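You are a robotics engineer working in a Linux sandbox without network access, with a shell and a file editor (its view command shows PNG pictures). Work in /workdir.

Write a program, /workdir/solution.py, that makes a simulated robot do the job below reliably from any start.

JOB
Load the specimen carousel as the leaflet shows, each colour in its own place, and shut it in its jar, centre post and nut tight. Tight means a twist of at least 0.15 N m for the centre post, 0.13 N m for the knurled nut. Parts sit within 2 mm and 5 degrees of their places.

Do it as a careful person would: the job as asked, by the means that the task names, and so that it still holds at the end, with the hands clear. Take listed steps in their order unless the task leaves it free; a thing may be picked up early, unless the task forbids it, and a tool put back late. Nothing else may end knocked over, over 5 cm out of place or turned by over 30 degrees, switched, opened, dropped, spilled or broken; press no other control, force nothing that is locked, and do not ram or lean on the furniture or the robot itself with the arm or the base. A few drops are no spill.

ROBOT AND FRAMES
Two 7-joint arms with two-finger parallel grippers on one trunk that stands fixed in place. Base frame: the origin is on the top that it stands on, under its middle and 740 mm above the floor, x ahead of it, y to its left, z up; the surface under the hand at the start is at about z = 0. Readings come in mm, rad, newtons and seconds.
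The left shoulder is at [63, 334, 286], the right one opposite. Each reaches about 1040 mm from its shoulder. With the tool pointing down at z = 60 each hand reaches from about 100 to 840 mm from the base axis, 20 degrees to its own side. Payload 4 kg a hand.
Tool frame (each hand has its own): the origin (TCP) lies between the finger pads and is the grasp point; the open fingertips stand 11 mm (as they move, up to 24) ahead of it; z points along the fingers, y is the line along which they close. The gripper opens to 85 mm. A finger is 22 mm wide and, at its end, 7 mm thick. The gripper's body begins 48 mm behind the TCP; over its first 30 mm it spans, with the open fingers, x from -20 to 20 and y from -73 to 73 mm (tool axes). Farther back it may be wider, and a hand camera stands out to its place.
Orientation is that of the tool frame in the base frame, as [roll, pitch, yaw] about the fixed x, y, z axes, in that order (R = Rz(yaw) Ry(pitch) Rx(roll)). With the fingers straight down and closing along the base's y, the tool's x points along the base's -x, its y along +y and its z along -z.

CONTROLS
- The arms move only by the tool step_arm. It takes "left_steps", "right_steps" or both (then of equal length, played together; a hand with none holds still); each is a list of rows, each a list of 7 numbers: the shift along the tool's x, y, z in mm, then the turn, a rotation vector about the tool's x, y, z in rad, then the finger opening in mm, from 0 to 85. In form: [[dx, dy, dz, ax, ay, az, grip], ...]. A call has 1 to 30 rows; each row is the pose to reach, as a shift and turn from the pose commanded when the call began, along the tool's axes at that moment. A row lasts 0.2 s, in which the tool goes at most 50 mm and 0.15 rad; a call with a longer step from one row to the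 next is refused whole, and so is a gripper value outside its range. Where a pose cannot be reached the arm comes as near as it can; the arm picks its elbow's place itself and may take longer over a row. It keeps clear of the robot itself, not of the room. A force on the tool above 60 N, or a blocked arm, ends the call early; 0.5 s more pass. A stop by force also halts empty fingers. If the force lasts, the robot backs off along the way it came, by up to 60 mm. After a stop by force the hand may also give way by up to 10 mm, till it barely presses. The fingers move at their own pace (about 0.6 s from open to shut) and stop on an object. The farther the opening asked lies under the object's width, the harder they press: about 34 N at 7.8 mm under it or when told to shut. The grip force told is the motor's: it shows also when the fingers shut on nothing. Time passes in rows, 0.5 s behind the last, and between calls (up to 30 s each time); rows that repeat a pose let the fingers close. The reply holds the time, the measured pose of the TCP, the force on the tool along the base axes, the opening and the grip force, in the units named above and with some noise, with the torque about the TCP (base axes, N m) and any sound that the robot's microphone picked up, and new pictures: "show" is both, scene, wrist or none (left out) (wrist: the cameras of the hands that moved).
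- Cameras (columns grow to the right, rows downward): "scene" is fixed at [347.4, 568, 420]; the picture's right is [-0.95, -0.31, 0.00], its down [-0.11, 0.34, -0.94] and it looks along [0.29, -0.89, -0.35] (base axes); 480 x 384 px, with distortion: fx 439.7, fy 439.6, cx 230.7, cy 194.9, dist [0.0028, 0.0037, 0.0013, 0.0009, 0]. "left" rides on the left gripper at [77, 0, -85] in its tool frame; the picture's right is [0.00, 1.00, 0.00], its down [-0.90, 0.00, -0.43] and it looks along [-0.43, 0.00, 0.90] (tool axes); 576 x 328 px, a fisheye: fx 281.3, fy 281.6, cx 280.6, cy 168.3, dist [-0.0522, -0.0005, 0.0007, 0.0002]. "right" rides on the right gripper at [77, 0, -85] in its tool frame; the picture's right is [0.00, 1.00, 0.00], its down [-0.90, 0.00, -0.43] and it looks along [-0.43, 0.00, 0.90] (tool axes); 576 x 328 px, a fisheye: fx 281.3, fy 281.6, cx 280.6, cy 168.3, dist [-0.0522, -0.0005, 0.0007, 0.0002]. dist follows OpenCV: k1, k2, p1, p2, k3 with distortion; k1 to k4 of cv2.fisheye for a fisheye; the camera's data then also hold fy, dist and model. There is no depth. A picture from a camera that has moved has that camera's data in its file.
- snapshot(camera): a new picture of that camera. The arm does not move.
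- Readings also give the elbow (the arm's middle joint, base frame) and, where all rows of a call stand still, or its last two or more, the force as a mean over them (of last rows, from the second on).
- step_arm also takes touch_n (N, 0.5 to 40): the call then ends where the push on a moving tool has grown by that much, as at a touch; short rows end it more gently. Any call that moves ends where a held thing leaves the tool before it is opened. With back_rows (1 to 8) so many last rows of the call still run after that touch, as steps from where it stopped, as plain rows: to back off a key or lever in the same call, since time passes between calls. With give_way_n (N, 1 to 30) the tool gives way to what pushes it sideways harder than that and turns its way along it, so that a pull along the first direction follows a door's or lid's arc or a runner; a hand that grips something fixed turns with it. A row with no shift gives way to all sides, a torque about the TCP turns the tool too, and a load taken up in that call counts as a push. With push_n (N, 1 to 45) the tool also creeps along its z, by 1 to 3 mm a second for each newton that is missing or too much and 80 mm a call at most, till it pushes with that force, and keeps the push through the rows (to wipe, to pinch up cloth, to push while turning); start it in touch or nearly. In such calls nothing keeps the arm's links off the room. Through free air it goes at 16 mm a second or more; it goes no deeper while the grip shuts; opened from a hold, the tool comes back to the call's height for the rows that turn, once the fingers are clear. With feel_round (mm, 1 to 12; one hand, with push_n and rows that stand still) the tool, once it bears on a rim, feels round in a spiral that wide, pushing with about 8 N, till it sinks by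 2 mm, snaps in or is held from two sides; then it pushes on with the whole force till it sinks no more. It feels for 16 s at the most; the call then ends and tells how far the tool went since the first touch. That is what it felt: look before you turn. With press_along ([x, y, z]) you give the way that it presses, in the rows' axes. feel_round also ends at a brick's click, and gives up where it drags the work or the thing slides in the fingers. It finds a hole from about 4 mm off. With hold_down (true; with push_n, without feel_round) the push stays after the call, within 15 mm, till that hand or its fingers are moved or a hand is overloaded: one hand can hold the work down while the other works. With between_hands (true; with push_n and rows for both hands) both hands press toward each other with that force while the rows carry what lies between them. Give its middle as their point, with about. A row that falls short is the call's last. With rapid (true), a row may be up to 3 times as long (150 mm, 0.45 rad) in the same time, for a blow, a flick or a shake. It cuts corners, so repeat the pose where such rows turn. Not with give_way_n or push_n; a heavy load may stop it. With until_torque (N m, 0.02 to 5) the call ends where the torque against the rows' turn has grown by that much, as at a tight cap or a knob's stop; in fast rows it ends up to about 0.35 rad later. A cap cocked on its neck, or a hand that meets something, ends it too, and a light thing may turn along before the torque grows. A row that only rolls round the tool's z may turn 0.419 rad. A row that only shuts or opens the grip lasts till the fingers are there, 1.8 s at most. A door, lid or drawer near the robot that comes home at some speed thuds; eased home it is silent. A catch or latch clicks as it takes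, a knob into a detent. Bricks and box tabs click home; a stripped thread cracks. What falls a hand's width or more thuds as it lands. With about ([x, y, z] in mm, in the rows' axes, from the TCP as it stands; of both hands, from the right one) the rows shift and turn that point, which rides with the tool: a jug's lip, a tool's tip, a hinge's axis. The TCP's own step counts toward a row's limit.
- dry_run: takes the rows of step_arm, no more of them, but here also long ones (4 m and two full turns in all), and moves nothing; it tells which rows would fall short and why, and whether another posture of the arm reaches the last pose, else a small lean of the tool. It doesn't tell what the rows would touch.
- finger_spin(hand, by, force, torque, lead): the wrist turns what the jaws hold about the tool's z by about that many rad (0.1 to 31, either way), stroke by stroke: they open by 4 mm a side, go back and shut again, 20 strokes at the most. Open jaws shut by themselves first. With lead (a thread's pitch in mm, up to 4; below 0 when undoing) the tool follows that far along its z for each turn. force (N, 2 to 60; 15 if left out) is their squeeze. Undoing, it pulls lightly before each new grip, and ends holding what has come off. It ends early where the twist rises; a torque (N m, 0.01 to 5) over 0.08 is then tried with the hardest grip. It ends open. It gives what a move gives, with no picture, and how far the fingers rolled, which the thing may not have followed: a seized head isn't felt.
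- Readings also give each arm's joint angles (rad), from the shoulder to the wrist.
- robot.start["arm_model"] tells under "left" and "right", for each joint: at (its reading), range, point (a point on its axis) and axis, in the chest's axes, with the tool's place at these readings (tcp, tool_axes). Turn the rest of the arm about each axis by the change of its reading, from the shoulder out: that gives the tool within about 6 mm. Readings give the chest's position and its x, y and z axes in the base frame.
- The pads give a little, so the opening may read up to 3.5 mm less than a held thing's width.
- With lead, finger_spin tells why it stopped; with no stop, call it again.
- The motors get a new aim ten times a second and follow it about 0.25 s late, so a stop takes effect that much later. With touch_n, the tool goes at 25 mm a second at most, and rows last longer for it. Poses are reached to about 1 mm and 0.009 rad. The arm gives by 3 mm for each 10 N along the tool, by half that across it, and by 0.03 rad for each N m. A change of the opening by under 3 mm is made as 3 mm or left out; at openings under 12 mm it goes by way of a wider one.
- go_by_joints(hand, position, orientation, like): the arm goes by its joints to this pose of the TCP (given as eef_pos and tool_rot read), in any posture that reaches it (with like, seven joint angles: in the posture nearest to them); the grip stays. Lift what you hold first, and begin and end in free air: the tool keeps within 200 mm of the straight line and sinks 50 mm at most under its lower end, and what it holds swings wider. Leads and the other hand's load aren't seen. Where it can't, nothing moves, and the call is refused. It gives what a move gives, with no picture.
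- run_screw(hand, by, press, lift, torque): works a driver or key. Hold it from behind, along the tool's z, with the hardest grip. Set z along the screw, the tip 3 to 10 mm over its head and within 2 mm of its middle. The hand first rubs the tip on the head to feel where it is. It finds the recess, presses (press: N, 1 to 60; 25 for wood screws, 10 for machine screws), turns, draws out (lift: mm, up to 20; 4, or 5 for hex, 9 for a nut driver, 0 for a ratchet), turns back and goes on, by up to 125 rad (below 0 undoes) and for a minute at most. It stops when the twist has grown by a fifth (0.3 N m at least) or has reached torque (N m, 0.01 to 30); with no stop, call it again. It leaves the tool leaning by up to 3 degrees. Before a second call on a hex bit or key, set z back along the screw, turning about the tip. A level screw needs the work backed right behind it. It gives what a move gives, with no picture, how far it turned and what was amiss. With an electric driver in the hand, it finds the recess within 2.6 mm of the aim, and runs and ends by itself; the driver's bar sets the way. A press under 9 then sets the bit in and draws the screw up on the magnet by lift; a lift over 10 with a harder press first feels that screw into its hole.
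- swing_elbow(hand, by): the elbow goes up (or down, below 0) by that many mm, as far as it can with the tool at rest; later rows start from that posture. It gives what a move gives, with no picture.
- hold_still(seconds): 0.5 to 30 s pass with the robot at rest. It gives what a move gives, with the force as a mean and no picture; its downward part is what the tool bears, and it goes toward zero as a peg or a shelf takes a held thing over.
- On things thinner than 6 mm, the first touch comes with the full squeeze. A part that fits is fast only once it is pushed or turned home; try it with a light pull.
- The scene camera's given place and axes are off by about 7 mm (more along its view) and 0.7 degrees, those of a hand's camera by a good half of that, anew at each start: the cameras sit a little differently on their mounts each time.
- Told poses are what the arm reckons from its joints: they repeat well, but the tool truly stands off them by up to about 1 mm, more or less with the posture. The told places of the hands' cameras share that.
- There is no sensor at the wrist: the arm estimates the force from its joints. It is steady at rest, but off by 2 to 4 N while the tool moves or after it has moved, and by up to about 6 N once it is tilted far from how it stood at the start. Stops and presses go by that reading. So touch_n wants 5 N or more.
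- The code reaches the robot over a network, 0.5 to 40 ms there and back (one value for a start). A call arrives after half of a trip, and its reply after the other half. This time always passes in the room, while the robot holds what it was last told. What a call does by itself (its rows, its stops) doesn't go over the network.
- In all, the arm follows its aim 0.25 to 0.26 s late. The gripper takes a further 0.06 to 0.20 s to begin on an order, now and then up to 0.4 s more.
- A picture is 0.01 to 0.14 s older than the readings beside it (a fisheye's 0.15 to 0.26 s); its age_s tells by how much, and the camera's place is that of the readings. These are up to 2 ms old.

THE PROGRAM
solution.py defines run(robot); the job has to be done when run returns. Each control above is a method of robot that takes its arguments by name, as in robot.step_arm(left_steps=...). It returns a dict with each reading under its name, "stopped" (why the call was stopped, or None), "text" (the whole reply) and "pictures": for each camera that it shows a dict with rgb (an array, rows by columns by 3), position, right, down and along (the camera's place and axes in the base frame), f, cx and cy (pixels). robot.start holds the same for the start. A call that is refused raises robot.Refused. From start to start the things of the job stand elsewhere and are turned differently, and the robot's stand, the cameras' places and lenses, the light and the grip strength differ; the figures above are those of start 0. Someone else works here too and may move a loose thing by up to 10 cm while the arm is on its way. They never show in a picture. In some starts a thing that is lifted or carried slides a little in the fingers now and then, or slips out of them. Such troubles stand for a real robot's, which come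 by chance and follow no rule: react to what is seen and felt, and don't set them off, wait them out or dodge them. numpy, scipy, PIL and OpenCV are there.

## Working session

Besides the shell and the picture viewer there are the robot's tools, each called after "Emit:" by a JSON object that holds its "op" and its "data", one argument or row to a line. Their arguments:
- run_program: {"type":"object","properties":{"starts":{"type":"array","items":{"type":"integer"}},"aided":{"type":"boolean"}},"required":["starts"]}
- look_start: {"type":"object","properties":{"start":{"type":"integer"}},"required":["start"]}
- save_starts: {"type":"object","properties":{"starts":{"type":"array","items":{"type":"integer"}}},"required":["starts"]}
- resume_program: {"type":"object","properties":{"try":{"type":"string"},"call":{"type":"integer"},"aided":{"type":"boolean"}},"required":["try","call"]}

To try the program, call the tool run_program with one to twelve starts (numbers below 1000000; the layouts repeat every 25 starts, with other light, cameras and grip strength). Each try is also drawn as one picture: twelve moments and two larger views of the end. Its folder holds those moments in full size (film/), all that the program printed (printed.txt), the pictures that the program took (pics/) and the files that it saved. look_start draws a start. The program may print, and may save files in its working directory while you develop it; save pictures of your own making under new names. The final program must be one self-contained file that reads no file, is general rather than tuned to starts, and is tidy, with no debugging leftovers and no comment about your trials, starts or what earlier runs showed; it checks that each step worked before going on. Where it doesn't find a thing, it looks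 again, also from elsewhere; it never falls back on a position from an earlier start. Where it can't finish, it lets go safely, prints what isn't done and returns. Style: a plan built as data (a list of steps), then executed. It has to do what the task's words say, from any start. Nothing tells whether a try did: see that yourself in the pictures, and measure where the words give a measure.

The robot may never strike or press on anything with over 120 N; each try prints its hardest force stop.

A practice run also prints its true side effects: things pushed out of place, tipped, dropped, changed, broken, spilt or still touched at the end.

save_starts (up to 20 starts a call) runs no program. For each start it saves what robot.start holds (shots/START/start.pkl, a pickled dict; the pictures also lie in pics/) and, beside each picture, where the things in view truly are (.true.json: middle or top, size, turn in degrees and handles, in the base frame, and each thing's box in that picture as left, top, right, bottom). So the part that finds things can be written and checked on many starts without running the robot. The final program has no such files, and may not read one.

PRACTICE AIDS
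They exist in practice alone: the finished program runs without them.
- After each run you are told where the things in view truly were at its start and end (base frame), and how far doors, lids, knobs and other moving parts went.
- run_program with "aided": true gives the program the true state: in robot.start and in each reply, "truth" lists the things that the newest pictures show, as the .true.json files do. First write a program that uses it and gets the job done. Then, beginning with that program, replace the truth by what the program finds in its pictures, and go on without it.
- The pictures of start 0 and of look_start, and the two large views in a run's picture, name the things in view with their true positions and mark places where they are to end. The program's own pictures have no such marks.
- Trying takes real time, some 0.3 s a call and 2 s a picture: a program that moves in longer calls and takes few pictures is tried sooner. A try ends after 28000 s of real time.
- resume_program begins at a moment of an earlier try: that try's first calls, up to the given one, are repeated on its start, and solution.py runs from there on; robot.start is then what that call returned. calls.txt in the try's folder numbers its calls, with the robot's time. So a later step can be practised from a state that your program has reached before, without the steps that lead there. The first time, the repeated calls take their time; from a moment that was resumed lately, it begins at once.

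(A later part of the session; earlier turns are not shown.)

```bash
cd /workdir; cat src/a_head.py src/b_see.py
```

```text
"""Load the specimen carousel as its leaflet shows and shut it in its jar.

The right hand does the work and looks with its own camera. Every part is a turned shape, so it is
found and measured by fitting its outline to the edges in the pictures. Lengths are in mm, and a
pose is a 4 x 4 matrix in the base frame.
"""
from dataclasses import dataclass
from functools import cached_property, lru_cache

import cv2
import numpy as np
from scipy.ndimage import gaussian_filter1d, maximum_filter
from scipy.optimize import least_squares
from scipy.spatial.transform import Rotation

# ---------------------------------------------------------------- the parts


@dataclass(frozen=True)
class Shape:
    """A turned part. Heights count from the face that it rests on."""
    drums: tuple        # its cylinders: (radius, bottom, top)
    marks: tuple        # further circles on its top faces: (radius, height)
    face: tuple         # the top face that shows its colour: (inner radius, outer radius, height)
    width: float = 0    # between the fingers
    tips: float = 0     # height of the fingertips when it is held

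    @property
    def radius(self):
        return max(drum[0] for drum in self.drums)

    @property
    def top(self):
        return max(drum[2] for drum in self.drums)

    @property
    def bottom(self):
        return min(drum[1] for drum in self.drums)


SHAPES = {
    "base": Shape(((95, 0, 15), (52, 15, 20), (4, 20, 55)), (), (55, 95, 15)),
    "rack": Shape(((34, 0, 12),), (), (0, 34, 12)),       # the piece of it round one hole
    "plate": Shape(((80, 0, 10), (11, 10, 24)), ((4.4, 24),), (50, 80, 10), 22, 12),
    "post": Shape(((10, 0, 22), (3, 22, 50)), (), (4, 10, 22), 20, 5),
    "mount": Shape(((12.5, 0, 18),), ((4.6, 19),), (5.5, 12.5, 18), 25, 8.5),
    "collar": Shape(((15, 0, 10),), ((10.4, 10),), (10.4, 15, 10), 30, 1.5),
    "stub": Shape(((9, 0, 6), (8, 6, 10), (1.6, -8, 0)), (), (0, 8, 10), 18, 1.5),
    "lid": Shape(((90, 0, 52), (14, 52, 66)), ((3.3, 66),), (4.5, 14, 66), 28, 54),
    "nut": Shape(((15.5, 0, 15),), (), (0, 15.5, 15), 31, 3),
}
SEAL = (87.5, 16)           # the red ring on the base: radius, height
KEY_CIRCLE = 42             # the key pin and its red-ringed hole lie this far from the axis
KEY_RING, KEY_PIN_TOP = 5.8, 31
PLATE_SEAT, PLATE_TOP, RACK_TOP = 20, 30, 12

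# ---------------------------------------------------------------- geometry

UP = np.array([0.0, 0.0, 1.0])


def pose_of(position, axes=np.eye(3)):
    pose = np.eye(4)
    pose[:3, :3], pose[:3, 3] = axes, position
    return pose


def moved(pose, points):
    return np.asarray(points, float) @ pose[:3, :3].T + pose[:3, 3]


def turn(vector):
    return Rotation.from_rotvec(vector).as_matrix()


def unit(vector):
    return vector / np.maximum(np.linalg.norm(vector, axis=-1, keepdims=True), 1e-9)


def wrapped(angle):
    return (angle + np.pi) % (2 * np.pi) - np.pi


def yaw_of(pose):
    return np.arctan2(pose[1, 0], pose[0, 0])


def polar(radius, angle, height=0.0):
    return np.stack(np.broadcast_arrays(radius * np.cos(angle), radius * np.sin(angle), height), -1)


def circle(radius, height, spacing=1.2, most=120):
    """Points on a level circle about the z axis, and its direction at each."""
    angles = np.linspace(0, 2 * np.pi, int(np.clip(2 * np.pi * radius / spacing, 16, most)), endpoint=False)
    return polar(radius, angles, height), polar(1.0, angles + np.pi / 2)


def hidden(drums, points, eye):
    """Which points the drums hide from the eye, all in the drums' own frame."""
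    ray = eye - points
    covered = np.zeros(len(points), bool)
    rise = np.where(np.abs(ray[:, 2]) < 1e-6, 1e-6, ray[:, 2])
    nearest = -(points[:, :2] * ray[:, :2]).sum(1) / np.maximum((ray[:, :2] ** 2).sum(1), 1e-9)
    for radius, bottom, top in drums:
        ends = (np.array([[bottom + 0.2], [top - 0.2]]) - points[:, 2]) / rise
        first, last = np.maximum(ends.min(0), 0), np.minimum(ends.max(0), 1)
        closest = points[:, :2] + np.clip(nearest, first, last)[:, None] * ray[:, :2]
        covered |= (first < last) & (np.linalg.norm(closest, axis=1) < radius - 0.2)
    return covered


def outline(shape, eye):
    """The edges of a shape that show from the eye, in its own frame: points and directions."""
    bearing, distance = np.arctan2(eye[1], eye[0]), np.hypot(eye[0], eye[1])
    pieces = [circle(*mark) for mark in shape.marks if eye[2] > mark[1]]
    for radius, bottom, top in shape.drums:
        spread = np.arccos(min(radius / max(distance, 1e-6), 1))
        for height, face_shows in ((top, eye[2] > top), (bottom, eye[2] < bottom)):
            points, directions = circle(radius, height)
            shows = face_shows | (np.abs(wrapped(np.arctan2(points[:, 1], points[:, 0]) - bearing)) < spread)
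            pieces.append((points[shows], directions[shows]))
        count = int((top - bottom) * distance / np.linalg.norm(eye) / 1.2)
        for side in (-spread, spread) if spread and count else ():
            heights = bottom + (top - bottom) * (np.arange(count) + 0.5) / count
            pieces.append((polar(radius, bearing + side, heights), np.tile(UP, (count, 1))))
    points, directions = (np.concatenate(column) for column in zip(*pieces))
    shows = ~hidden(shape.drums, points, eye)
    return points[shows], directions[shows]


def tip_lead(opening):
    """How far the fingertips stand ahead of the TCP; they swing on links 57 mm long."""
    return np.sqrt(57 ** 2 - (opening / 2 - 5) ** 2) - 32.4


def finger_blocks(opening):
    """The corners of the convex blocks that make up both fingers, in the tool frame."""
    gap, tip = opening / 2, tip_lead(opening)
    profiles = [(11, [(gap, tip), (gap + 8, tip), (gap + 15, tip - 16), (gap + 16, tip - 40), (gap, tip - 40)]),
                (14, [(gap, tip - 38), (gap + 16, tip - 34), (gap + 33, tip - 46), (gap + 33, tip - 60), (gap, tip - 60)]),
                (20, [(gap + 1, tip - 40), (gap + 14, tip - 40), (22, -78), (5, -78)]),
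                (11, [(gap + 20, tip - 48), (gap + 33, tip - 46), (72, -68 - opening / 5), (50, -85)])]
    return [np.array([(x, side * y, z) for x in (-half, half) for y, z in profile])
            for half, profile in profiles for side in (-1, 1)]


# ---------------------------------------------------------------- pictures


class Camera:
    """The hand's fisheye: its lens, its place on the tool and the colour it gives the bench."""

    def __init__(self, picture, tool):
        self.focal = np.array([picture["f"], picture["fy"]])
        self.middle = np.array([picture["cx"], picture["cy"]])
        self.bend = np.r_[picture["dist"][::-1], 1.0]
        axes = Rotation.from_matrix(np.column_stack([picture[name] for name in ("right", "down", "along")]))
        self.mount = np.linalg.inv(tool) @ pose_of(picture["position"], axes.as_matrix())
        self.grey = np.full(3, 140, np.float32)
        rows, columns = picture["rgb"].shape[:2]
        self.field = np.zeros((rows, columns), np.uint8)
        cv2.circle(self.field, tuple(int(v) for v in self.middle), int(0.485 * columns), 1, -1)
        self.field[:2] = self.field[-2:] = 0

    def pixels(self, points):
        off_axis = np.maximum(np.hypot(points[..., 0], points[..., 1]), 1e-9)
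        angle = np.minimum(np.arctan2(off_axis, points[..., 2]), 1.6)
        scale = angle * np.polyval(self.bend, angle ** 2) / off_axis
        return points[..., :2] * scale[..., None] * self.focal + self.middle

    def clear_of_fingers(self, opening):
        mask = self.field.copy()
        for block in finger_blocks(opening):
            edges = np.linspace(block[:, None], block[None], 4).reshape(-1, 3)
            hull = cv2.convexHull(self.pixels(moved(np.linalg.inv(self.mount), edges)).round().astype(np.int32))
            cv2.fillConvexPoly(mask, hull, 0)
        return mask


def sample(image, pixels, method=cv2.INTER_LINEAR):
    grid = pixels.astype(np.float32).reshape(-1, pixels.shape[-2], 2)
    return cv2.remap(image, grid, None, method).reshape(pixels.shape[:-1] + image.shape[2:])


class View:
    """One picture, with the pose of the tool when it was taken."""

    def __init__(self, camera, rgb, tool, opening):
        self.camera, self.rgb, self.tool, self.opening = camera, rgb, tool, opening

    @cached_property
    def image(self):
        """The colours, scaled so that the bench is (1, 1, 1)."""
        return self.rgb.astype(np.float32) / self.camera.grey

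    @cached_property
    def slopes(self):
        smooth = cv2.GaussianBlur(self.image, (0, 0), 0.8)
        return [cv2.Sobel(smooth, -1, *order, scale=1 / 8) for order in ((1, 0), (0, 1))]

    @cached_property
    def clear(self):
        return self.camera.clear_of_fingers(self.opening)

    @property
    def eye(self):
        return self.tool @ self.camera.mount

    def project(self, points):
        return self.camera.pixels(moved(np.linalg.inv(self.eye), points))

    def sees(self, pixels):
        return sample(self.clear, pixels, cv2.INTER_NEAREST) > 0

    def across(self, points, directions):
        """Where an edge lies in the picture, and the direction across it there."""
        pixels = self.project(points)
        along = unit(self.project(points + 0.1 * directions) - pixels)
        return pixels, np.column_stack([along[:, 1], -along[:, 0]])

    def level(self, xs, ys, height):
        """The picture as a map of a level plane, indexed [x, y], and where the map is valid."""
        pixels = self.project(np.stack(np.broadcast_arrays(xs[:, None], ys[None], height), -1))
        return sample(self.image, pixels), self.sees(pixels)

    def colours(self, points):
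        pixels = self.project(points)
        return sample(self.image, pixels)[self.sees(pixels)]


def redness(colours):
    return (colours[..., 0] - colours[..., 1]) / (colours[..., 0] + colours[..., 1] + 0.5)


@dataclass
class Trace:
    """What a picture shows along an expected edge."""
    view: View
    points: np.ndarray      # the model points whose edge was found
    pixels: np.ndarray
    normals: np.ndarray
    sought: int             # how many model points were in sight

    def misfit(self, pose):
        return ((self.view.project(moved(pose, self.points)) - self.pixels) * self.normals).sum(1)


def trace(view, pose, points, directions, reach, sort="edge"):
    """Look across an expected line, up to reach pixels, for an edge or for the middle of a red stripe."""
    pixels, normals = view.across(moved(pose, points), directions @ pose[:3, :3].T)
    offsets = np.arange(-reach - 2, reach + 2.01, 0.25)
    lines = pixels[:, None] + offsets[:, None] * normals[:, None]
    if not len(lines):
        return Trace(view, points, pixels, normals, 0)
    colours = sample(view.image, lines)
    if sort == "stripe":
        strength, least = gaussian_filter1d(redness(colours), 3, axis=1), 0.06
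    else:
        strength, least = 4 * np.linalg.norm(gaussian_filter1d(colours, 2, axis=1, order=1), axis=2), 0.035
    offsets, strength = offsets[7:-7], strength[:, 7:-7]
    before, at, after = strength[:, :-2], strength[:, 1:-1], strength[:, 2:]
    peaks = np.where((at >= before) & (at >= after), at, 0)
    best = np.arange(len(lines)), (peaks * np.exp(-0.7 * (offsets[1:-1] / reach) ** 2)).argmax(1)
    shift = (before[best] - after[best]) / (2 * (before[best] + after[best] - 2 * at[best]) - 1e-9)
    found = pixels + (offsets[1:-1][best[1]] + 0.25 * np.clip(shift, -1, 1))[:, None] * normals
    in_sight = view.sees(lines).all(1)
    good = in_sight & (peaks[best] > least)
    return Trace(view, points[good], found[good], normals[good], int(in_sight.sum()))


def shifted(pose, change, axes=np.eye(3)):
    """The pose after a shift along, and a turn about, the given axes."""
    return pose_of(pose[:3, 3] + axes @ change[:3], turn(axes @ change[3:]) @ pose[:3, :3])


def settle(tracer, pose, leeway, reaches, axes=np.eye(3), expected=None):
    """Fit a pose to what tracer(pose, reach) finds; leeway tells how far each of its six values may stray.

    Returns the pose and the share of the lines in sight that the pictures bear out."""
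    expected = pose if expected is None else expected
    leeway = np.asarray(leeway, float)
    basis = np.diag(leeway)[:, leeway > 0]
    start = np.r_[axes.T @ (pose[:3, 3] - expected[:3, 3]),
                  axes.T @ Rotation.from_matrix(pose[:3, :3] @ expected[:3, :3].T).as_rotvec()]
    values = np.linalg.pinv(basis) @ start
    for reach in reaches:
        traces = tracer(shifted(expected, basis @ values, axes), reach)

        def misfits(trial):
            at = shifted(expected, basis @ trial, axes)
            return np.concatenate([t.misfit(at) for t in traces])

        for _ in range(3):
            errors = misfits(values)
            slopes = np.column_stack([(misfits(values + step) - errors) / 1e-3 for step in 1e-3 * np.eye(len(values))])
            weights = 1 / (1 + (errors / (0.3 * reach)) ** 2)
            values = values - np.linalg.solve(slopes.T @ (weights[:, None] * slopes) + np.eye(len(values)),
                                              slopes.T @ (weights * errors) + values)
    borne_out = (np.abs(misfits(values)) < 0.9).sum() / max(sum(t.sought for t in traces), 25)
    return shifted(expected, basis @ values, axes), borne_out


def outline_from(view, shape, pose):
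    return outline(shape, moved(np.linalg.inv(pose), view.eye[:3, 3]))


def best_shift(views, shape, pose, shifts):
    """The pose under the one of the shifts that lays the shape's outline best on the pictures' edges."""
    total, count = np.zeros(len(shifts)), np.zeros(len(shifts))
    for view in views:
        points, directions = outline_from(view, shape, pose)
        points = moved(pose, points)
        normals = view.across(points, directions @ pose[:3, :3].T)[1]
        pixels = view.project(points + shifts[:, None])
        strength = np.linalg.norm(sum(sample(slope, pixels) * normals[:, [k]] for k, slope in enumerate(view.slopes)), axis=2)
        in_sight = view.sees(pixels)
        total += (in_sight * strength / (strength + 0.1)).sum(1)
        count += in_sight.sum(1)
    return pose_of(pose[:3, 3] + shifts[np.argmax(total / (count + 20))], pose[:3, :3])


def grid(span, step, first=np.eye(3)[0], second=np.eye(3)[1]):
    values = np.arange(-span, span + step / 2, step)
    return (values[:, None, None] * first + values[None, :, None] * second).reshape(-1, 3)


def shape_tracer(views, shape):
    return lambda pose, reach: [trace(view, pose, *outline_from(view, shape, pose), reach) for view in views]


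def fit_standing(views, shape, pose, span=4):
    """Measure where a part stands whose level is known."""
    pose = best_shift(views, shape, pose, grid(span, 0.5))
    return settle(shape_tracer(views, shape), pose, (3, 3, 0, 0, 0, 0), (1.5, 1.25))


# ---------------------------------------------------------------- the base and the plate


def seal_traces(views, pose, reach, occluders=()):
    traces = []
    for view in views:
        points, directions = circle(*SEAL)
        shows = in_the_open(view, moved(pose, points), occluders)
        traces.append(trace(view, pose, points[shows], directions[shows], reach, "stripe"))
    return traces


def in_the_open(view, points, occluders):
    """Which points are not hidden by one of the (shape, pose) pairs."""
    shows = np.ones(len(points), bool)
    for shape, pose in occluders:
        inverse = np.linalg.inv(pose)
        drums = [(radius + 1.5, bottom, top + 1) for radius, bottom, top in shape.drums]
        shows &= ~hidden(drums, moved(inverse, points), moved(inverse, view.eye[:3, 3]))
    return shows


def plate_traces(views, pose, reach, occluders=(), lift=0):
    """The rim of the plate, which lies lift above the pose, and the red ring round its key hole, on the x axis."""
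    radius, _, top = SHAPES["plate"].drums[0]
    ring, ring_directions = circle(KEY_RING, lift + top)
    lines = [(*circle(radius, lift + top), "edge"), (ring + (KEY_CIRCLE, 0, 0), ring_directions, "stripe")]
    traces = []
    for view in views:
        for points, directions, sort in lines:
            shows = in_the_open(view, moved(pose, points), occluders)
            traces.append(trace(view, pose, points[shows], directions[shows], reach, sort))
    return traces


def key_bearing(views, centre, mark):
    """The bearing about centre at which the red mark, given as points about its own middle, shows best."""
    bearings = np.radians(np.arange(0, 360, 0.5))
    total, count = np.zeros(len(bearings)), np.zeros(len(bearings))
    for view in views:
        pixels = view.project(centre + polar(KEY_CIRCLE, bearings)[:, None] + mark)
        in_sight = view.sees(pixels)
        total += (redness(sample(view.image, pixels)) * in_sight).sum(1)
        count += in_sight.sum(1)
    red = total / (count + 0.1 * len(mark))
    excess = np.maximum(red - (red.max() + np.median(red)) / 2, 0)
    excess *= np.abs(wrapped(bearings - bearings[red.argmax()])) < 0.2
    return np.angle(excess @ np.exp(1j * bearings)), red.max() - np.median(red)


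def key_pin_bearing(views, centre):
    mark = np.concatenate([circle(2.2, height)[0] for height in np.linspace(PLATE_SEAT + 1, KEY_PIN_TOP, 5)])
    return key_bearing(views, centre, mark)


def key_hole_bearing(views, centre):
    return key_bearing(views, centre, circle(KEY_RING, SHAPES["plate"].drums[0][2])[0])


def ring_kernel(radius):
    offsets = np.arange(-int(radius) - 3, int(radius) + 4)
    spots = offsets[:, None] + 1j * offsets[None]
    weights = np.exp(-0.5 * (np.abs(spots) - radius) ** 2)
    return (weights / weights.sum()).astype(np.float32), np.angle(spots)


def convolved(image, kernel):
    return cv2.filter2D(image.astype(np.float32), -1, kernel.astype(np.float32), borderType=cv2.BORDER_CONSTANT)


def find_seal(views, centre, span):
    """The middle of the base, by its red ring, and how well that shows."""
    xs, ys = (np.arange(c - span - 100, c + span + 100) for c in centre[:2])
    kernel = ring_kernel(SEAL[0])[0]
    best, place = 0, None
    for view in views:
        image, valid = view.level(xs, ys, SEAL[1])
        red = redness(image)
        stripe = np.clip(cv2.GaussianBlur(red, (0, 0), 1.5) - cv2.GaussianBlur(red, (0, 0), 6), 0, 0.04) * valid
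        score = convolved(stripe / 0.04, kernel)
        i, j = np.unravel_index(score.argmax(), score.shape)
        if score[i, j] > best:
            best, place = score[i, j], np.array([xs[i], ys[j], 0])
    return place, best


def bench_colour(views, base):
    around = np.concatenate([circle(radius, 0)[0] for radius in range(115, 160, 5)]) + base
    raw = []
    for view in views:
        pixels = view.project(around)
        raw.append(sample(view.rgb, pixels)[view.sees(pixels)])
    return np.median(np.concatenate(raw), axis=0).astype(np.float32)


def calibrate(views, base):
    """Correct the camera's place on the tool from pictures of the base's red ring.

    Returns the middle of the base and the share of the ring that the pictures bear out."""
    camera = views[0].camera
    given, leeway = camera.mount, np.array([4, 4, 4, 0.007, 0.007, 0.007])

    def adopt(values):
        camera.mount = given @ shifted(np.eye(4), values[:6] * leeway)
        return pose_of(base + np.r_[values[6:], 0])

    def misfits(values):
        pose = adopt(values)
        return np.concatenate([t.misfit(pose) for t in traces] + [values[:6]])

    values = np.zeros(8)
    for reach in (14, 8, 4, 2, 2):
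        traces = seal_traces(views, adopt(values), reach)
        values = least_squares(misfits, values, loss="soft_l1", f_scale=0.4).x
    borne_out = min((np.abs(t.misfit(adopt(values))) < 1).sum() / max(t.sought, 1) for t in traces if t.sought > 30)
    return adopt(values)[:3, 3], borne_out
```

```bash
cd /workdir; cat src/c_find.py src/d_arm.py src/e_bench.py
```

```text
# ---------------------------------------------------------------- telling the parts apart

# hue in degrees with its leeway, then the ranges of saturation and of brightness (the bench has 1)
PAINTS = {
    "yellow": (54, 12, (0.45, 1), (0.6, 9)), "orange": (25, 11, (0.45, 1), (0.6, 9)),
    "red": (3, 11, (0.45, 1), (0.5, 9)), "pink": (345, 14, (0.15, 0.45), (0.8, 9)),
    "purple": (283, 20, (0.3, 1), (0.4, 9)), "blue": (228, 18, (0.3, 1), (0.4, 9)),
    "teal": (178, 18, (0.3, 1), (0.5, 9)), "green": (125, 22, (0.25, 1), (0.4, 9)),
    "brass": (46, 11, (0.3, 1), (0.5, 9)), "copper": (27, 13, (0.22, 1), (0.5, 9)),
    "white": (0, 999, (0, 0.13), (0.95, 9)), "black": (0, 999, (0, 0.15), (0, 0.7)),
    "bench": (0, 999, (0, 0.07), (0.6, 1.4)), "grey": (0, 999, (0, 0.1), (0, 9)),
}


def tint(colours):
    """Hue, saturation and brightness of a patch; highlights have little say in it."""
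    chroma = colours @ np.exp(2j * np.pi / 3 * np.arange(3))
    brightness = colours.max(1)
    return (np.degrees(np.angle(chroma.sum())) % 360,
            np.percentile(np.abs(chroma) / (brightness + 0.1), 70), np.median(brightness))


def within(value, low, high, fade):
    return np.exp(-(max(low - value, value - high, 0) / fade) ** 2)


def paint_match(colours, paint):
    if len(colours) < 8:
        return 0
    hue, saturation, brightness = tint(colours)
    wanted, leeway, saturations, brightnesses = PAINTS[paint]
    off = abs((hue - wanted + 180) % 360 - 180)
    return (within(off, 0, leeway / 2, leeway) * within(saturation, *saturations, 0.06)
            * within(brightness, *brightnesses, 0.15))


def colours_at(views, shape, pose, points):
    """The colours at those of the points, given in the part's frame, that the part doesn't hide."""
    found = [np.zeros((0, 3))]
    for view in views:
        shows = ~hidden(shape.drums, points, moved(np.linalg.inv(pose), view.eye[:3, 3]))
        if shows.any():
            found.append(view.colours(moved(pose, points[shows])))
    return np.concatenate(found)


def coat(views, shape, pose):
    """The colours of the part's face and of the wall below it."""
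    inner, outer, height = shape.face
    depth = height - next(bottom for _, bottom, top in shape.drums if top == height)
    face = [circle(radius, height, 3)[0] for radius in np.linspace(inner + 1, outer - 1, 3)]
    wall = [circle(outer, height - share * depth, 3)[0] for share in (0.2, 0.4, 0.6)]
    return colours_at(views, shape, pose, np.concatenate(face + wall))


def ground_match(views, shape, pose):
    """How much the surface round a standing part looks like one that it may stand on."""
    around = colours_at(views, shape, pose, circle(shape.radius + 6, 0, 2)[0])
    if len(around) < 8:
        return 0
    return paint_match(np.tile(np.median(around, axis=0), (8, 1)), "bench" if pose[2, 3] < 5 else "grey")


def circle_map(view, xs, ys, radius, height):
    """For each spot of a level plane, how much of a circle about it runs along edges, and how much is in sight."""
    image, valid = view.level(xs, ys, height)
    image = cv2.GaussianBlur(image, (0, 0), 0.8)
    slope = cv2.Sobel(image, -1, 0, 1, scale=1 / 8) + 1j * cv2.Sobel(image, -1, 1, 0, scale=1 / 8)
    lie = (slope ** 2).sum(2) / ((np.abs(slope) ** 2).sum(2) + 0.015 ** 2) * valid
    weights, angles = ring_kernel(radius)
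    return (convolved(lie.real, weights * np.cos(2 * angles)) + convolved(lie.imag, weights * np.sin(2 * angles)),
            convolved(valid, weights))


def candidates(views, shape, centre, span):
    """Spots within span of centre, and on its level, at which the circles of the shape's top show."""
    reach = int(span + shape.face[1] + 4)
    xs, ys = (np.arange(-reach, reach + 1) + c for c in centre[:2])
    rings = [(shape.face[1], shape.face[2]), *shape.marks]
    maps = [circle_map(view, xs, ys, radius, centre[2] + height) for view in views for radius, height in rings]
    score = sum(m[0] for m in maps) / (sum(m[1] for m in maps) + 0.2 * len(rings))
    peaks = np.argwhere((score == maximum_filter(score, 9)) & (score > 0.2))
    spots = [np.array([xs[i], ys[j], centre[2]]) for i, j in sorted(peaks, key=lambda ij: -score[tuple(ij)])]
    return [spot for spot in spots if np.abs(spot - centre).max() <= span][:200]


def sightings(views, shape, paint, spots):
    """The poses at these spots that suit a standing part of this shape and paint, with their merit, the best first."""
    found = []
    for spot in spots:
        pose = pose_of(spot)
        match = paint_match(coat(views, shape, pose), paint)
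        if match > 0.3 and ground_match(views, shape, pose) > 0.3 and len(found) < 12:
            pose, share = fit_standing(views, shape, pose, 2)
            found.append((share * paint_match(coat(views, shape, pose), paint) * ground_match(views, shape, pose), pose))
    return sorted(found, key=lambda sighting: -sighting[0])


# ---------------------------------------------------------------- the arm
#
# The fingers always close along a level line, so five numbers, a "stance", tell how the tool stands:
# x, y, z, the heading of its camera side, and the tilt of the fingers toward that heading.

WRIST_TO_TCP, REACH = 310, 718      # REACH: from the shoulder to the wrist, with the elbow still bent
GIVE = 0.35                         # mm that the arm gives for each newton
OPEN, SHUT = 85, 0


class Trouble(Exception):
    """A step didn't go as planned and has to be begun again."""


def tool_pose(stance):
    return pose_of(stance[:3], turn(stance[3] * UP) @ turn([0, -stance[4], 0]) @ np.diag([1, -1, -1]))


def displaced(stance, shift):
    return stance + np.r_[shift, 0, 0]


def raised(stance, height):
    return displaced(stance, height * UP)


def backed_off(stance, distance):
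    return displaced(stance, -distance * tool_pose(stance)[:3, 2])


def between(start, goal, stride, swing=0.14):
    """Stances from start, which is left out, to goal."""
    change = goal - start
    count = int(max(np.linalg.norm(change[:3]) / stride, np.linalg.norm(change[3:]) / swing) + 0.999) or 1
    return [start + change * (k + 1) / count for k in range(count)]


def along(start, corners, stride, swing=0.14):
    return [stance for pair in zip([start, *corners], corners) for stance in between(*pair, stride, swing)]


def slack_taken_up(stance):
    """Corners that end at stance with every joint turning the same way each time, so that its play repeats."""
    return [displaced(stance, (0, 2.5, 9)), raised(stance, 4), stance]


class Arm:
    """One arm: what it last reported, and the pose that it was last told to take."""

    def __init__(self, robot, side):
        self.robot, self.side, self.grip = robot, side, OPEN
        chest = pose_of(robot.start["chest position"], np.transpose(robot.start["chest axes"]))
        self.shoulder = moved(chest, robot.start["arm_model"][side]["point"][1])
        self.note(robot.start)

    def note(self, reply, aim=None):
        def reading(name):
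            return np.array(reply[f"{self.side}_{name}"], float)

        self.reply, self.stopped = reply, reply["stopped"]
        self.pose = pose_of(reading("eef_pos"), Rotation.from_euler("xyz", reading("tool_rot")).as_matrix())
        self.width, self.roll = float(reading("width")), reading("joint angles")[6]
        self.aim = self.pose if aim is None else aim

    def true_up(self):
        """In free air the tool stands where it was told to, so let the one inform the other."""
        shift = (self.pose - self.aim)[:3, 3]
        twist = Rotation.from_matrix(self.pose[:3, :3] @ self.aim[:3, :3].T).as_rotvec()
        share = 1 if np.linalg.norm(shift) > 2.5 or np.linalg.norm(twist) > 0.02 else 0.25
        self.aim = shifted(self.aim, share * np.r_[shift, twist])

    def stance_of(self, pose):
        about = self.bearing(pose[:3, 3]) + self.roll
        heading = about + wrapped(np.arctan2(pose[0, 1], -pose[1, 1]) - about)
        return np.r_[pose[:3, 3], heading, np.arctan2(pose[2, 0], -pose[2, 2])]

    @property
    def stance(self):
        return self.stance_of(self.aim)

    def bearing(self, position):
        """The heading at which the wrist's last joint is in the middle of its range."""
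        return np.arctan2(position[1] - self.shoulder[1], position[0] - self.shoulder[0])

    def overreach(self, stance):
        """The level shift that would bring the stance within reach."""
        wrist = backed_off(stance, WRIST_TO_TCP)[:3] - self.shoulder
        excess = np.hypot(*wrist[:2]) - np.sqrt(max(REACH ** 2 - wrist[2] ** 2, 0))
        return -max(excess, 0) * unit(np.r_[wrist[:2], 0])

    def reaches(self, stance):
        return not self.overreach(stance).any()

    def within_reach(self, stance):
        return displaced(stance, self.overreach(stance))

    def play(self, stances, grip=None, **options):
        """Go through the stances, a row each; tell whether the arm came to the end."""
        self.grip = self.grip if grip is None else grip
        for first in range(0, len(stances), 30):
            poses = [tool_pose(stance) for stance in stances[first:first + 30]]
            steps = [np.linalg.inv(self.aim) @ pose for pose in poses]
            rows = [[*step[:3, 3].tolist(), *Rotation.from_matrix(step[:3, :3]).as_rotvec().tolist(), float(self.grip)]
                    for step in steps]
            last = first + 30 >= len(stances)
            asked = {name: value for name, value in options.items() if last or name != "show"}
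            start = self.aim
            self.note(self.robot.step_arm(**{f"{self.side}_steps": rows}, **asked), poses[-1])
            if self.stopped:
                self.aim = self.left_at([start, *poses]) if "row's line" in self.stopped else self.pose
                return False
        return True

    def left_at(self, poses):
        """The pose on the rows' line that lies nearest to the tool."""
        line = np.concatenate([np.linspace(*pair, 20) for pair in zip(poses, poses[1:])])
        nearest = line[(np.linalg.norm(line[:, :3, 3] - self.pose[:3, 3], axis=1)
                        + 30 * np.linalg.norm(line[:, :3, :3] - self.pose[:3, :3], axis=(1, 2))).argmin()]
        return pose_of(nearest[:3, 3], Rotation.from_matrix(nearest[:3, :3]).as_matrix())

    def move(self, *corners, stride=40, **options):
        return self.play(along(self.stance, corners, stride), **options)

    def jaws(self, grip):
        self.grip = grip
        self.note(self.robot.step_arm(**{f"{self.side}_steps": [[0, 0, 0, 0, 0, 0, float(grip)]]}), self.aim)

    def press(self, force, rows=5, **options):
        """Push straight down with that force."""
        down = (-UP @ self.aim[:3, :3]).tolist()
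        still = [[0, 0, 0, 0, 0, 0, float(self.grip)]] * rows
        self.note(self.robot.step_arm(**{f"{self.side}_steps": still}, push_n=force, press_along=down, **options))
        self.aim = shifted(self.pose, np.r_[-GIVE * force * UP, 0, 0, 0])

    def go_by_joints(self, stance, posture):
        pose = tool_pose(stance)
        self.note(self.robot.go_by_joints(hand=self.side, position=pose[:3, 3].tolist(), like=list(posture),
                                          orientation=Rotation.from_matrix(pose[:3, :3]).as_euler("xyz").tolist()))


@lru_cache(maxsize=None)
def hand_points(opening):
    """Points on the fingers, the gripper's body and its camera, in the tool frame."""
    points = []
    for block in finger_blocks(opening):
        profile = block[:len(block) // 2]
        for corner, following in zip(profile, np.roll(profile, 1, axis=0)):
            edge = np.linspace(corner, following, int(np.linalg.norm(following - corner) / 5) + 2)[1:]
            points += [edge * (share, 1, 1) for share in np.linspace(-1, 1, 5)]
    points += [circle(radius, height, 6)[0] for radius, height in ((8, -48), (18, -48), (32, -70), (45, -85), (45, -130))]
    points.append(grid(25, 6.25) + (77, 0, -68))
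    return np.concatenate(points)


@lru_cache(maxsize=None)
def part_points(shape):
    """Points on a part's surface, in its own frame."""
    return np.concatenate([circle(radius, height, 4, 60)[0] for radius, bottom, top in shape.drums
                           for height in np.linspace(bottom, top, 2 + int((top - bottom) / 15))])


# ---------------------------------------------------------------- what stands on the bench


@dataclass(eq=False)
class Part:
    name: str
    kind: str
    paint: str
    pose: np.ndarray = None         # None while it isn't known
    seat: np.ndarray = None         # its pose on the carousel, once it sits there
    last_seen: np.ndarray = None

    @property
    def shape(self):
        return SHAPES[self.kind]

    def lose(self):
        if self.pose is not None:
            self.last_seen = self.pose[:3, 3]
        self.pose = self.seat = None


def gap_to(shape, pose, points):
    """The least distance from the points to a part; below 0 if one lies inside it."""
    local = moved(np.linalg.inv(pose), points)
    radial, height = np.hypot(local[:, 0], local[:, 1]), local[:, 2]
    gaps = []
    for radius, bottom, top in shape.drums:
        beside, beyond = radial - radius, np.maximum(bottom - height, height - top)
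        gaps.append(np.where((beside > 0) & (beyond > 0), np.hypot(beside, beyond), np.maximum(beside, beyond)).min())
    return min(gaps)


class Bench:
    """What is known of the things on the bench. The base's x axis points at its key pin."""

    def __init__(self, parts):
        self.parts = parts
        self.base = Part("base", "base", "black")
        self.rack = []          # the poses of its holes
        self.free_top = []      # spots at which things stood: the top is bare between them

    def things(self, *without):
        known = [part for part in (self.base, *self.parts) if part.pose is not None and part not in without]
        return [(part.shape, part.pose) for part in known] + [(SHAPES["rack"], hole) for hole in self.rack]

    def put_base(self, pose):
        self.base.pose = pose
        for part in self.parts:
            if part.seat is not None:
                part.pose = pose @ part.seat

    def gaps(self, points, *without):
        """The distances from the points to those things that are near them."""
        low, high = points.min(0) - 30, points.max(0) + 30
        return np.array([30] + [gap_to(shape, pose, points) for shape, pose in self.things(*without)
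                                if np.all(pose[:3, 3] + max(shape.radius, shape.top) > low)
                                and np.all(pose[:3, 3] - shape.radius < high)])

    def level_at(self, spot, margin, *without):
        """The height of the highest face within margin of the spot."""
        return max([0] + [pose[2, 3] + top for shape, pose in self.things(*without) for radius, _, top in shape.drums
                          if np.hypot(*(spot - pose[:3, 3])[:2]) < radius + margin])

    def levels(self):
        """The heights of the faces that are wide enough for a part to stand on."""
        return sorted({0, RACK_TOP} | {round(pose[2, 3] + top) for shape, pose in self.things()
                                       for radius, _, top in shape.drums if radius > 50})

    def may_stand(self, part, spot):
        level = self.level_at(spot, part.shape.face[1] / 2, part)
        return abs(level - spot[2]) < 2 or (part.kind, spot[2], level) == ("stub", RACK_TOP, 0)

    def spot(self, parts, views, centre, span, levels):
        """Look in the pictures for these parts, all of one kind, and note where they stand."""
        shape = parts[0].shape
        spots = [spot for level in levels for spot in candidates(views, shape, np.r_[centre[:2], level], span)]
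        for part in parts:
            found = sightings(views, shape, part.paint, [spot for spot in spots if self.may_stand(part, spot)])
            log("spot", part.name, [(round(q, 2), p[:3, 3].round()) for q, p in found[:2]])  # dev
            if found and found[0][0] > 0.55:
                part.pose = found[0][1]
                if part.kind == "stub" and part.pose[2, 3] == RACK_TOP:
                    self.rack.append(pose_of(part.pose[:3, 3] * (1, 1, 0)))
                self.free_top.append(part.pose[:2, 3])

    def bare_spots(self, part):
        """Spots on the bare top with room for the part."""
        hull = cv2.convexHull(np.float32(self.free_top))
        spots = grid(450, 15) + self.base.pose[:3, 3] * (1, 1, 0)
        return [spot for spot in spots if cv2.pointPolygonTest(hull, tuple(spot[:2]), False) > 0
                and self.level_at(spot, part.shape.radius + 18, part) == 0]
```

```bash
cd /workdir; cat src/f_hand.py src/g_job.py
```

```text
# ---------------------------------------------------------------- looking, taking and putting down

LOOK_GAP = 45           # the hand looks at a part from this far off before it takes it
CAMERA_TILT = 0.445     # with this tilt the camera looks straight down
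SURVEY = [(440, -170, 450), (520, -40, 300), (660, -360, 380), (880, -400, 320)]
LOOKOUTS = [(x, y, 390) for x in (300, 500, 700, 900) for y in (-600, -350, -100, 120)]


def grasp_stance(part, heading, tilt):
    """The stance at which the fingers hold a standing part. Tilted pads hold it near their lower corner."""
    crossing = min(9, 23 * tilt)
    axes = tool_pose([0, 0, 0, heading, tilt])[:3, :3]
    on_axis = part.pose[:3, 3] + (part.shape.tips + (11 - crossing) * np.sin(tilt)) * UP
    return np.r_[on_axis - axes @ (-crossing, 0, tip_lead(part.shape.width)), heading, tilt]


class Hand:
    """The working arm with its camera, and the part that it holds."""

    def __init__(self, robot, bench):
        self.arm, self.bench = Arm(robot, "right"), bench
        self.camera = Camera(robot.start["pictures"]["right"], self.arm.pose)
        self.held, self.hold = None, None       # hold: the held part's pose in the tool frame

    # -------- moving

    def points_at(self, stance, opening):
        points = hand_points(round(opening))
        if self.held:
            points = np.concatenate([points, moved(self.hold, part_points(self.held.shape))])
        return moved(tool_pose(stance), points)

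    def crowding(self, stances, opening, part):
        """How hard the things round the part hem the hand in at these stances; infinite if it would hit one."""
        points = np.concatenate([moved(tool_pose(stance), hand_points(round(opening))) for stance in stances])
        gaps = self.bench.gaps(points, part)
        return np.inf if min(gaps.min(), points[:, 2].min()) < 0.3 else (np.maximum(7 - gaps, 0) ** 2).sum() / 10

    def route(self, goal, opening):
        """Corners that lead to goal over the things on the way."""
        start = self.arm.stance
        least = max(start[2], goal[2], 0 if self.held else 85)
        for height in np.arange(least, least + 200, 8):
            corners = [self.arm.within_reach(raised(end, height - end[2])) for end in (start, goal)]
            clouds = (self.points_at(stance, opening) for stance in [corners[0], *between(*corners, 15)])
            if all(min(self.bench.gaps(cloud, self.held).min(), cloud[:, 2].min()) > 12 for cloud in clouds):
                break
        return [raised(start, min(height - start[2], 30)), *corners]

    def travel(self, *ending, grip=None):
        """Go over the things on the way and through the last corners; return the view from there."""
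        opening = self.arm.width if self.held else max(self.arm.width, grip or 0)
        lift, *corners = self.route(ending[0], opening)
        stances = along(self.arm.stance, [lift], 20) + along(lift, [*corners, *ending], 40)
        return self.go([self.arm.within_reach(stance) for stance in stances], grip)

    def go(self, stances, grip=None):
        """Go through the stances and return the view from the last."""
        arrived = self.arm.play(stances + stances[-1:], grip, show="wrist")
        self.check_grip()
        self.arm.true_up()
        if not arrived or np.linalg.norm(self.arm.pose[:3, 3] - stances[-1][:3]) > 15:
            raise Trouble(f"the arm didn't get where it was sent ({self.arm.stopped})")
        return View(self.camera, self.arm.reply["pictures"]["right"]["rgb"], self.arm.pose, self.arm.width)

    def lookout(self, spot):
        """The stance at which the camera, at that spot, looks straight down."""
        stance = np.r_[spot, 0, CAMERA_TILT]
        return self.arm.within_reach(displaced(stance, -tool_pose(stance)[:3, :3] @ self.camera.mount[:3, 3]))

    def look_round(self, near):
        """Views from over a place, and then from ever farther off."""
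        spots = sorted(LOOKOUTS, key=lambda spot: np.hypot(*(spot - near)[:2]))
        for spot in [np.r_[near[:2], 280], *spots]:
            yield self.travel(self.lookout(spot), grip=None if self.held else OPEN)

    # -------- finding

    def search(self, part):
        near = self.bench.base.pose[:3, 3] if part.last_seen is None else part.last_seen
        for view in self.look_round(near):
            self.bench.spot([part], [view], view.eye[:3, 3], 260, self.bench.levels())
            if part.pose is not None:
                return
        raise Trouble(f"the {part.name} is nowhere to be seen")

    def measure(self, part, view, span=6):
        """Measure a part that stands close by; tell whether it is there."""
        pose, share = fit_standing([view], part.shape, part.pose, span)
        if part.kind == "plate":
            pose[:3, :3] = turn(key_hole_bearing([view], pose[:3, 3])[0] * UP)
            pose, share = settle(lambda at, reach: plate_traces([view], at, reach), pose, (2, 2, 0, 0, 0, 0.05), (2, 1.5))
        match = paint_match(coat([view], part.shape, pose), part.paint)
        log("measure", part.name, "shift", pose[:3, 3] - part.pose[:3, 3], "share %.2f paint %.2f" % (share, match))  # dev
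        if share > 0.45 and match > 0.3:
            part.pose = pose
            return True
        return False

    # -------- taking

    def choose_grasp(self, part, turn_to_come=0.0):
        """The heading, tilt and opening at which the part is best taken."""
        bearing, choices = self.arm.bearing(part.pose[:3, 3]), []
        for offset in np.radians(np.arange(-120, 121, 10)):
            stances = (grasp_stance(part, bearing + offset, tilt) for tilt in np.radians(np.arange(0, 56, 2)))
            grasp = next((stance for stance in stances if self.arm.reaches(stance)
                          and self.arm.reaches(raised(stance, LOOK_GAP))), None)
            if grasp is None or abs(offset + turn_to_come) > 2.2:
                continue
            way = [grasp, raised(grasp, 15), *(backed_off(grasp, gap) for gap in (15, 30, LOOK_GAP))]
            for spare, price in ((12, 0), (6, 1)):
                opening = part.shape.width + spare
                cost = price + 0.5 * abs(offset) + 8 * grasp[4] + 2 * (grasp[4] > 0) + self.crowding(way, opening, part)
                choices.append((cost, grasp[3], grasp[4], opening))
        if not choices or min(choices)[0] == np.inf:
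            part.lose()
            raise Trouble(f"there is no room to take the {part.name}")
        return min(choices)[1:]

    def take(self, part, yaw_to_come=None):
        """Look at the part from close by and grip it."""
        for _ in range(5):
            if part.pose is None:
                self.search(part)
            expected = part.pose
            turn_to_come = 0 if yaw_to_come is None else wrapped(yaw_to_come - yaw_of(expected))
            heading, tilt, opening = self.choose_grasp(part, turn_to_come)
            view = self.travel(backed_off(grasp_stance(part, heading, tilt), LOOK_GAP), grip=opening)
            if not self.measure(part, view):
                part.lose()
            elif np.linalg.norm(part.pose[:3, 3] - expected[:3, 3]) < 4 and abs(yaw_of(np.linalg.inv(expected) @ part.pose)) < 0.5:
                break
        else:
            raise Trouble(f"the {part.name} doesn't stay where it is seen")
        grasp = grasp_stance(part, heading, tilt)
        self.arm.move(backed_off(grasp, LOOK_GAP - 10), grasp, stride=5, touch_n=8)
        if np.linalg.norm(self.arm.pose[:3, 3] - grasp[:3]) > 3:
            raise Trouble(f"the fingers met something on their way to the {part.name}")
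        self.arm.jaws(SHUT)
        if not -3.5 < self.arm.width - part.shape.width < 2:
            self.arm.jaws(opening)
            raise Trouble(f"the fingers didn't shut on the {part.name}")
        self.held, self.hold = part, np.linalg.inv(self.arm.pose) @ part.pose
        self.hold[1, 3], part.seat = 0, None

    def check_grip(self):
        part = self.held
        if part and (self.arm.width < part.shape.width - 4 or "left the tool" in (self.arm.stopped or "")):
            part.pose, self.held = self.arm.pose @ self.hold, None
            part.lose()
            raise Trouble(f"the {part.name} slipped out of the fingers")

    def check_hold(self, view):
        """Measure how the held part sits in the fingers."""
        part, axes = self.held, view.tool[:3, :3]
        expected = view.tool @ self.hold
        pose = best_shift([view], part.shape, expected, grid(3, 0.5, axes[:, 0], 0.2 * axes[:, 1]))
        pose, share = settle(shape_tracer([view], part.shape), pose, (2, 0.5, 0, 0, 0, 0), (1.5, 1.25), axes, expected)
        free, free_share = settle(shape_tracer([view], part.shape), pose, (2, 0.5, 2, 0.02, 0.1, 0), (3, 1.5, 1.25), axes, expected)  # dev
        log("hold", part.name, self.hold[:3, 3], "shift", (pose - expected)[:3, 3] @ axes, "%.2f" % share, "free", (free - expected)[:3, 3] @ axes,  # dev
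            np.degrees(Rotation.from_matrix(free[:3, :3] @ expected[:3, :3].T).as_rotvec() @ axes), "%.2f" % free_share)  # dev
        if share > 0.4:
            self.hold = np.linalg.inv(view.tool) @ pose

    # -------- putting down

    @property
    def hold_tilt(self):
        """The tilt of the tool at which the held part is upright."""
        return np.arctan2(self.hold[0, 2], -self.hold[2, 2])

    def release_stance(self, position, heading):
        axes = tool_pose([0, 0, 0, heading, self.hold_tilt])[:3, :3]
        return np.r_[position - axes @ self.hold[:3, 3], heading, self.hold_tilt]

    def choose_release(self, positions, costs):
        """The position and the heading at which the held part is best put down."""
        choices = [(np.inf, 0, 0)]
        for index in np.argsort(costs):
            if costs[index] >= min(choices)[0]:
                break
            bearing = self.arm.bearing(positions[index])
            for offset in np.radians(np.arange(-120, 121, 10) if self.hold_tilt < 0.3 else np.arange(-50, 51, 10)):
                stance = self.release_stance(positions[index], bearing + offset)
                if self.arm.reaches(stance) and self.arm.reaches(raised(stance, LOOK_GAP)):
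                    crowding = self.crowding([stance, raised(stance, 15), raised(stance, 30)], self.held.shape.width + 8, self.held)
                    choices.append((costs[index] + 0.5 * abs(offset) + crowding, index, stance[3]))
        cost, index, heading = min(choices)
        if cost == np.inf:
            raise Trouble(f"there is no room to put the {self.held.name} down")
        return positions[index], heading

    def lower(self, goal, entry):
        """Bring the held part down till it touches, slowly from entry mm above goal on; tell how far above goal it is."""
        aimed = displaced(goal, (self.arm.aim - self.arm.pose)[:3, 3] * (1, 1, 0))
        corners = slack_taken_up(raised(aimed, entry + 2))
        stances = along(self.arm.stance, corners, 5) + between(corners[-1], raised(aimed, -3.5), 2.5)
        self.arm.play(stances, touch_n=7)
        self.check_grip()
        log("lower", self.held.name, self.arm.pose[:3, 3] - goal[:3], "comp", aimed[:2] - goal[:2])  # dev
        return self.arm.pose[2, 3] - goal[2]

    def insert(self, goal, entry, depth):
        """Lower the held part; if it stops more than depth above goal, feel for the way in. Tell whether it went in."""
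        if self.lower(goal, entry) > depth:
            self.arm.press(10, feel_round=4)
            self.check_grip()
            self.arm.move(self.arm.stance_of(self.arm.pose))
            log("felt", self.arm.pose[:3, 3] - goal[:3])  # dev
        return self.arm.pose[2, 3] - goal[2] <= depth

    def let_go(self, pose):
        """Open the fingers a little and rise; return the view from there."""
        part, self.held = self.held, None
        part.pose = pose
        self.arm.jaws(part.shape.width + 8)
        return self.rise()

    def rise(self):
        start = self.arm.stance
        return self.go([self.arm.within_reach(stance) for stance in between(start, raised(start, LOOK_GAP), 15)])

    def set_aside(self):
        """Put the held part on a bare spot from which it can be taken with the fingers straight down."""
        part, here = self.held, self.arm.pose[:3, 3]
        spots = [spot for spot in self.bench.bare_spots(part)
                 if self.arm.reaches(np.r_[spot + (part.shape.top + 24 + LOOK_GAP + 25) * UP, 0, 0])]
        spot, heading = self.choose_release(spots, [np.linalg.norm(spot - here) / 50 for spot in spots])
        self.check_hold(self.travel(raised(self.release_stance(spot, heading), 15)))
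        self.lower(self.release_stance(spot, heading), 1)
        pose = self.arm.pose @ self.hold
        self.let_go(pose_of(pose[:3, 3] * (1, 1, 0), turn(yaw_of(pose) * UP)))


# ---------------------------------------------------------------- the steps of the job

PARKING = (250, 380, 330)
ELBOW_UP = (0.4, 0.0, 0.0, 1.8, 0.0, 0.9, -0.4)
ENTRY = {"plate": 35, "post": 11, "mount": 7, "collar": 9, "stub": 8, "lid": 30, "nut": 12}


class Job:
    def __init__(self, robot, parts):
        self.robot, self.bench = robot, Bench(parts)
        self.hand = Hand(robot, self.bench)
        self.arm = self.hand.arm

    @property
    def plate_is_on(self):
        return any(part.kind == "plate" and part.seat is not None for part in self.bench.parts)

    def park_idle_hand(self):
        idle = Arm(self.robot, "left")
        if not idle.move(np.r_[PARKING, idle.stance[3:]]):
            raise Trouble("the left hand didn't get out of the way")

    def survey(self):
        """Find the base, calibrate the camera on it, and find every part."""
        hand, bench = self.hand, self.bench
        self.arm.move(raised(self.arm.stance, 400 - self.arm.stance[2]))
        self.arm.go_by_joints(hand.lookout(SURVEY[0]), ELBOW_UP)
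        views = [hand.go(between(self.arm.stance, hand.lookout(spot), 40), OPEN) for spot in SURVEY]
        centre, clarity = find_seal(views, np.mean(SURVEY, axis=0), 350)
        log("seal", centre, clarity)  # dev
        if clarity < 0.3:
            centre = self.search_base(np.mean(SURVEY, axis=0))[0]
        hand.camera.grey = bench_colour(views, centre)
        close = [hand.travel(np.r_[centre[:2], 100, heading, 0]) for heading in (-1.4, 0, 1.4)]
        views = [View(hand.camera, view.rgb, view.tool, view.opening) for view in views]
        centre, share = calibrate(views + close, centre)
        log("calibrated", centre, share, hand.camera.mount[:3, 3], hand.camera.grey)  # dev
        if share < 0.5:
            raise Trouble("the base's red ring doesn't show clearly")
        bench.put_base(pose_of(centre, turn(key_pin_bearing(close, centre)[0] * UP)))
        for kind in ("plate", "lid", "mount", "collar", "nut", "post", "stub"):
            bench.spot([part for part in bench.parts if part.kind == kind], views, np.mean(SURVEY, axis=0), 450,
                       [RACK_TOP if kind == "stub" else 0])
        for part in bench.parts:
            if part.pose is None:
                hand.search(part)

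    def search_base(self, near):
        for view in self.hand.look_round(near):
            centre, clarity = find_seal([view], view.eye[:3, 3], 250)
            if clarity > 0.3:
                return centre, view
        raise Trouble("the base is nowhere to be seen")

    def measure_carousel(self, view):
        """Measure where the base stands, with the plate if that is on it; tell whether it is there."""
        hand, bench = self.hand, self.bench
        occluders = [(part.shape, part.pose) for part in bench.parts if part.seat is not None and part.kind != "lid"]
        if hand.held and hand.held.kind != "lid":
            occluders.append((hand.held.shape, view.tool @ hand.hold))

        def tracer(pose, reach):
            traces = seal_traces([view], pose, reach, occluders)
            if self.plate_is_on:
                traces += plate_traces([view], pose, reach, [o for o in occluders if o[0] != SHAPES["plate"]], PLATE_SEAT)
            return traces

        pose, share = settle(tracer, bench.base.pose, (3, 3, 0.5, 0, 0, 0.03 * self.plate_is_on), (6, 3, 1.5),
                             expected=bench.base.pose - pose_of(bench.base.pose[2, 3] * UP) + np.eye(4))
        log("carousel", pose[:3, 3], "%.1f" % np.degrees(yaw_of(pose)), "shift", (pose - bench.base.pose)[:3, 3], "share %.2f" % share)  # dev
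        if share > 0.5:
            bench.put_base(pose)
        return share > 0.5

    def find_carousel_again(self):
        hand, bench = self.hand, self.bench
        if hand.held and hand.held.kind in ("plate", "lid"):
            hand.set_aside()
        centre, view = self.search_base(bench.base.pose[:3, 3])
        bench.put_base(pose_of(centre, bench.base.pose[:3, :3]))
        view = hand.travel(hand.lookout(centre + 260 * UP))
        bearing = key_hole_bearing([view], centre + PLATE_SEAT * UP) if self.plate_is_on else key_pin_bearing([view], centre)
        bench.put_base(pose_of(centre, turn(bearing[0] * UP)))
        if not self.measure_carousel(view):
            raise Trouble("the carousel can't be made out")

    def goal_for(self, seat, heading):
        """The stance at which the held part sits in its seat."""
        pose = self.bench.base.pose @ seat
        if self.hand.held.kind == "plate":
            bearing = self.arm.bearing(pose[:3, 3])
            turned = yaw_of(tool_pose(self.hand.release_stance(pose[:3, 3], bearing)) @ self.hand.hold)
            heading = bearing + wrapped(yaw_of(pose) - turned)
        return self.hand.release_stance(pose[:3, 3], heading)

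    def bring(self, part, seat):
        """Take the part and hold it over its seat; return the stance at which it would sit there."""
        hand, bench = self.hand, self.bench
        for _ in range(4):
            if hand.held is None:
                hand.take(part, yaw_of(bench.base.pose) if part.kind == "plate" else None)
            if abs(hand.hold_tilt) > (0.35 if part.kind in ("lid", "plate") else 0.03):
                hand.set_aside()
                continue
            heading = hand.choose_release([(bench.base.pose @ seat)[:3, 3]], [0])[1]
            hover = raised(self.goal_for(seat, heading), ENTRY[part.kind] + 12)
            if part.kind == "plate":
                hover = displaced(hover, polar(-20, hover[3]))      # so that the red ring shows beside it
            view = hand.travel(*slack_taken_up(hover))
            hand.check_hold(view)
            if self.measure_carousel(view):
                return self.goal_for(seat, heading)
            self.find_carousel_again()
        raise Trouble(f"the {part.name} couldn't be brought over its place")

    def leave(self, part, seat):
        """Let go of the part and see that it sits in its seat."""
        view = self.hand.let_go(self.bench.base.pose @ seat)
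        part.seat = seat
        if not (self.measure_carousel(view) and self.hand.measure(part, view, 3)
                and np.linalg.norm((part.pose - self.bench.base.pose @ seat)[:3, 3]) < 2):
            part.lose()
            raise Trouble(f"the {part.name} doesn't sit in its place")

    def fit(self, part, seat):
        """Put the part into its seat on the carousel."""
        if not self.hand.insert(self.bring(part, seat), ENTRY[part.kind], 2.5):
            raise Trouble(f"the {part.name} didn't go in")
        self.leave(part, seat)

    def screw_on(self, part, seat, pitch, torque):
        """Set the part on its thread and turn it till it is tight."""
        if not self.hand.insert(self.bring(part, seat), ENTRY[part.kind], 7):
            raise Trouble(f"the {part.name} didn't go onto its thread")
        for _ in range(4):
            self.arm.note(self.robot.finger_spin(hand="right", by=18, force=15, torque=torque, lead=pitch))
            log("spun", repr(self.arm.stopped))  # dev
            if "stopped" in self.arm.reply["text"]:
                break
        self.arm.grip = self.arm.width
        DEV.twist_test(self)  # dev
        self.leave(part, seat)

    def recover(self):
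        """Get clear after a step went wrong."""
        self.arm.move(self.arm.within_reach(raised(self.arm.stance, 40)), stride=15)

    def withdraw(self):
        if self.hand.held:
            self.hand.set_aside()
        self.hand.travel(self.hand.lookout(self.bench.base.pose[:3, 3] + 330 * UP), grip=OPEN)
```

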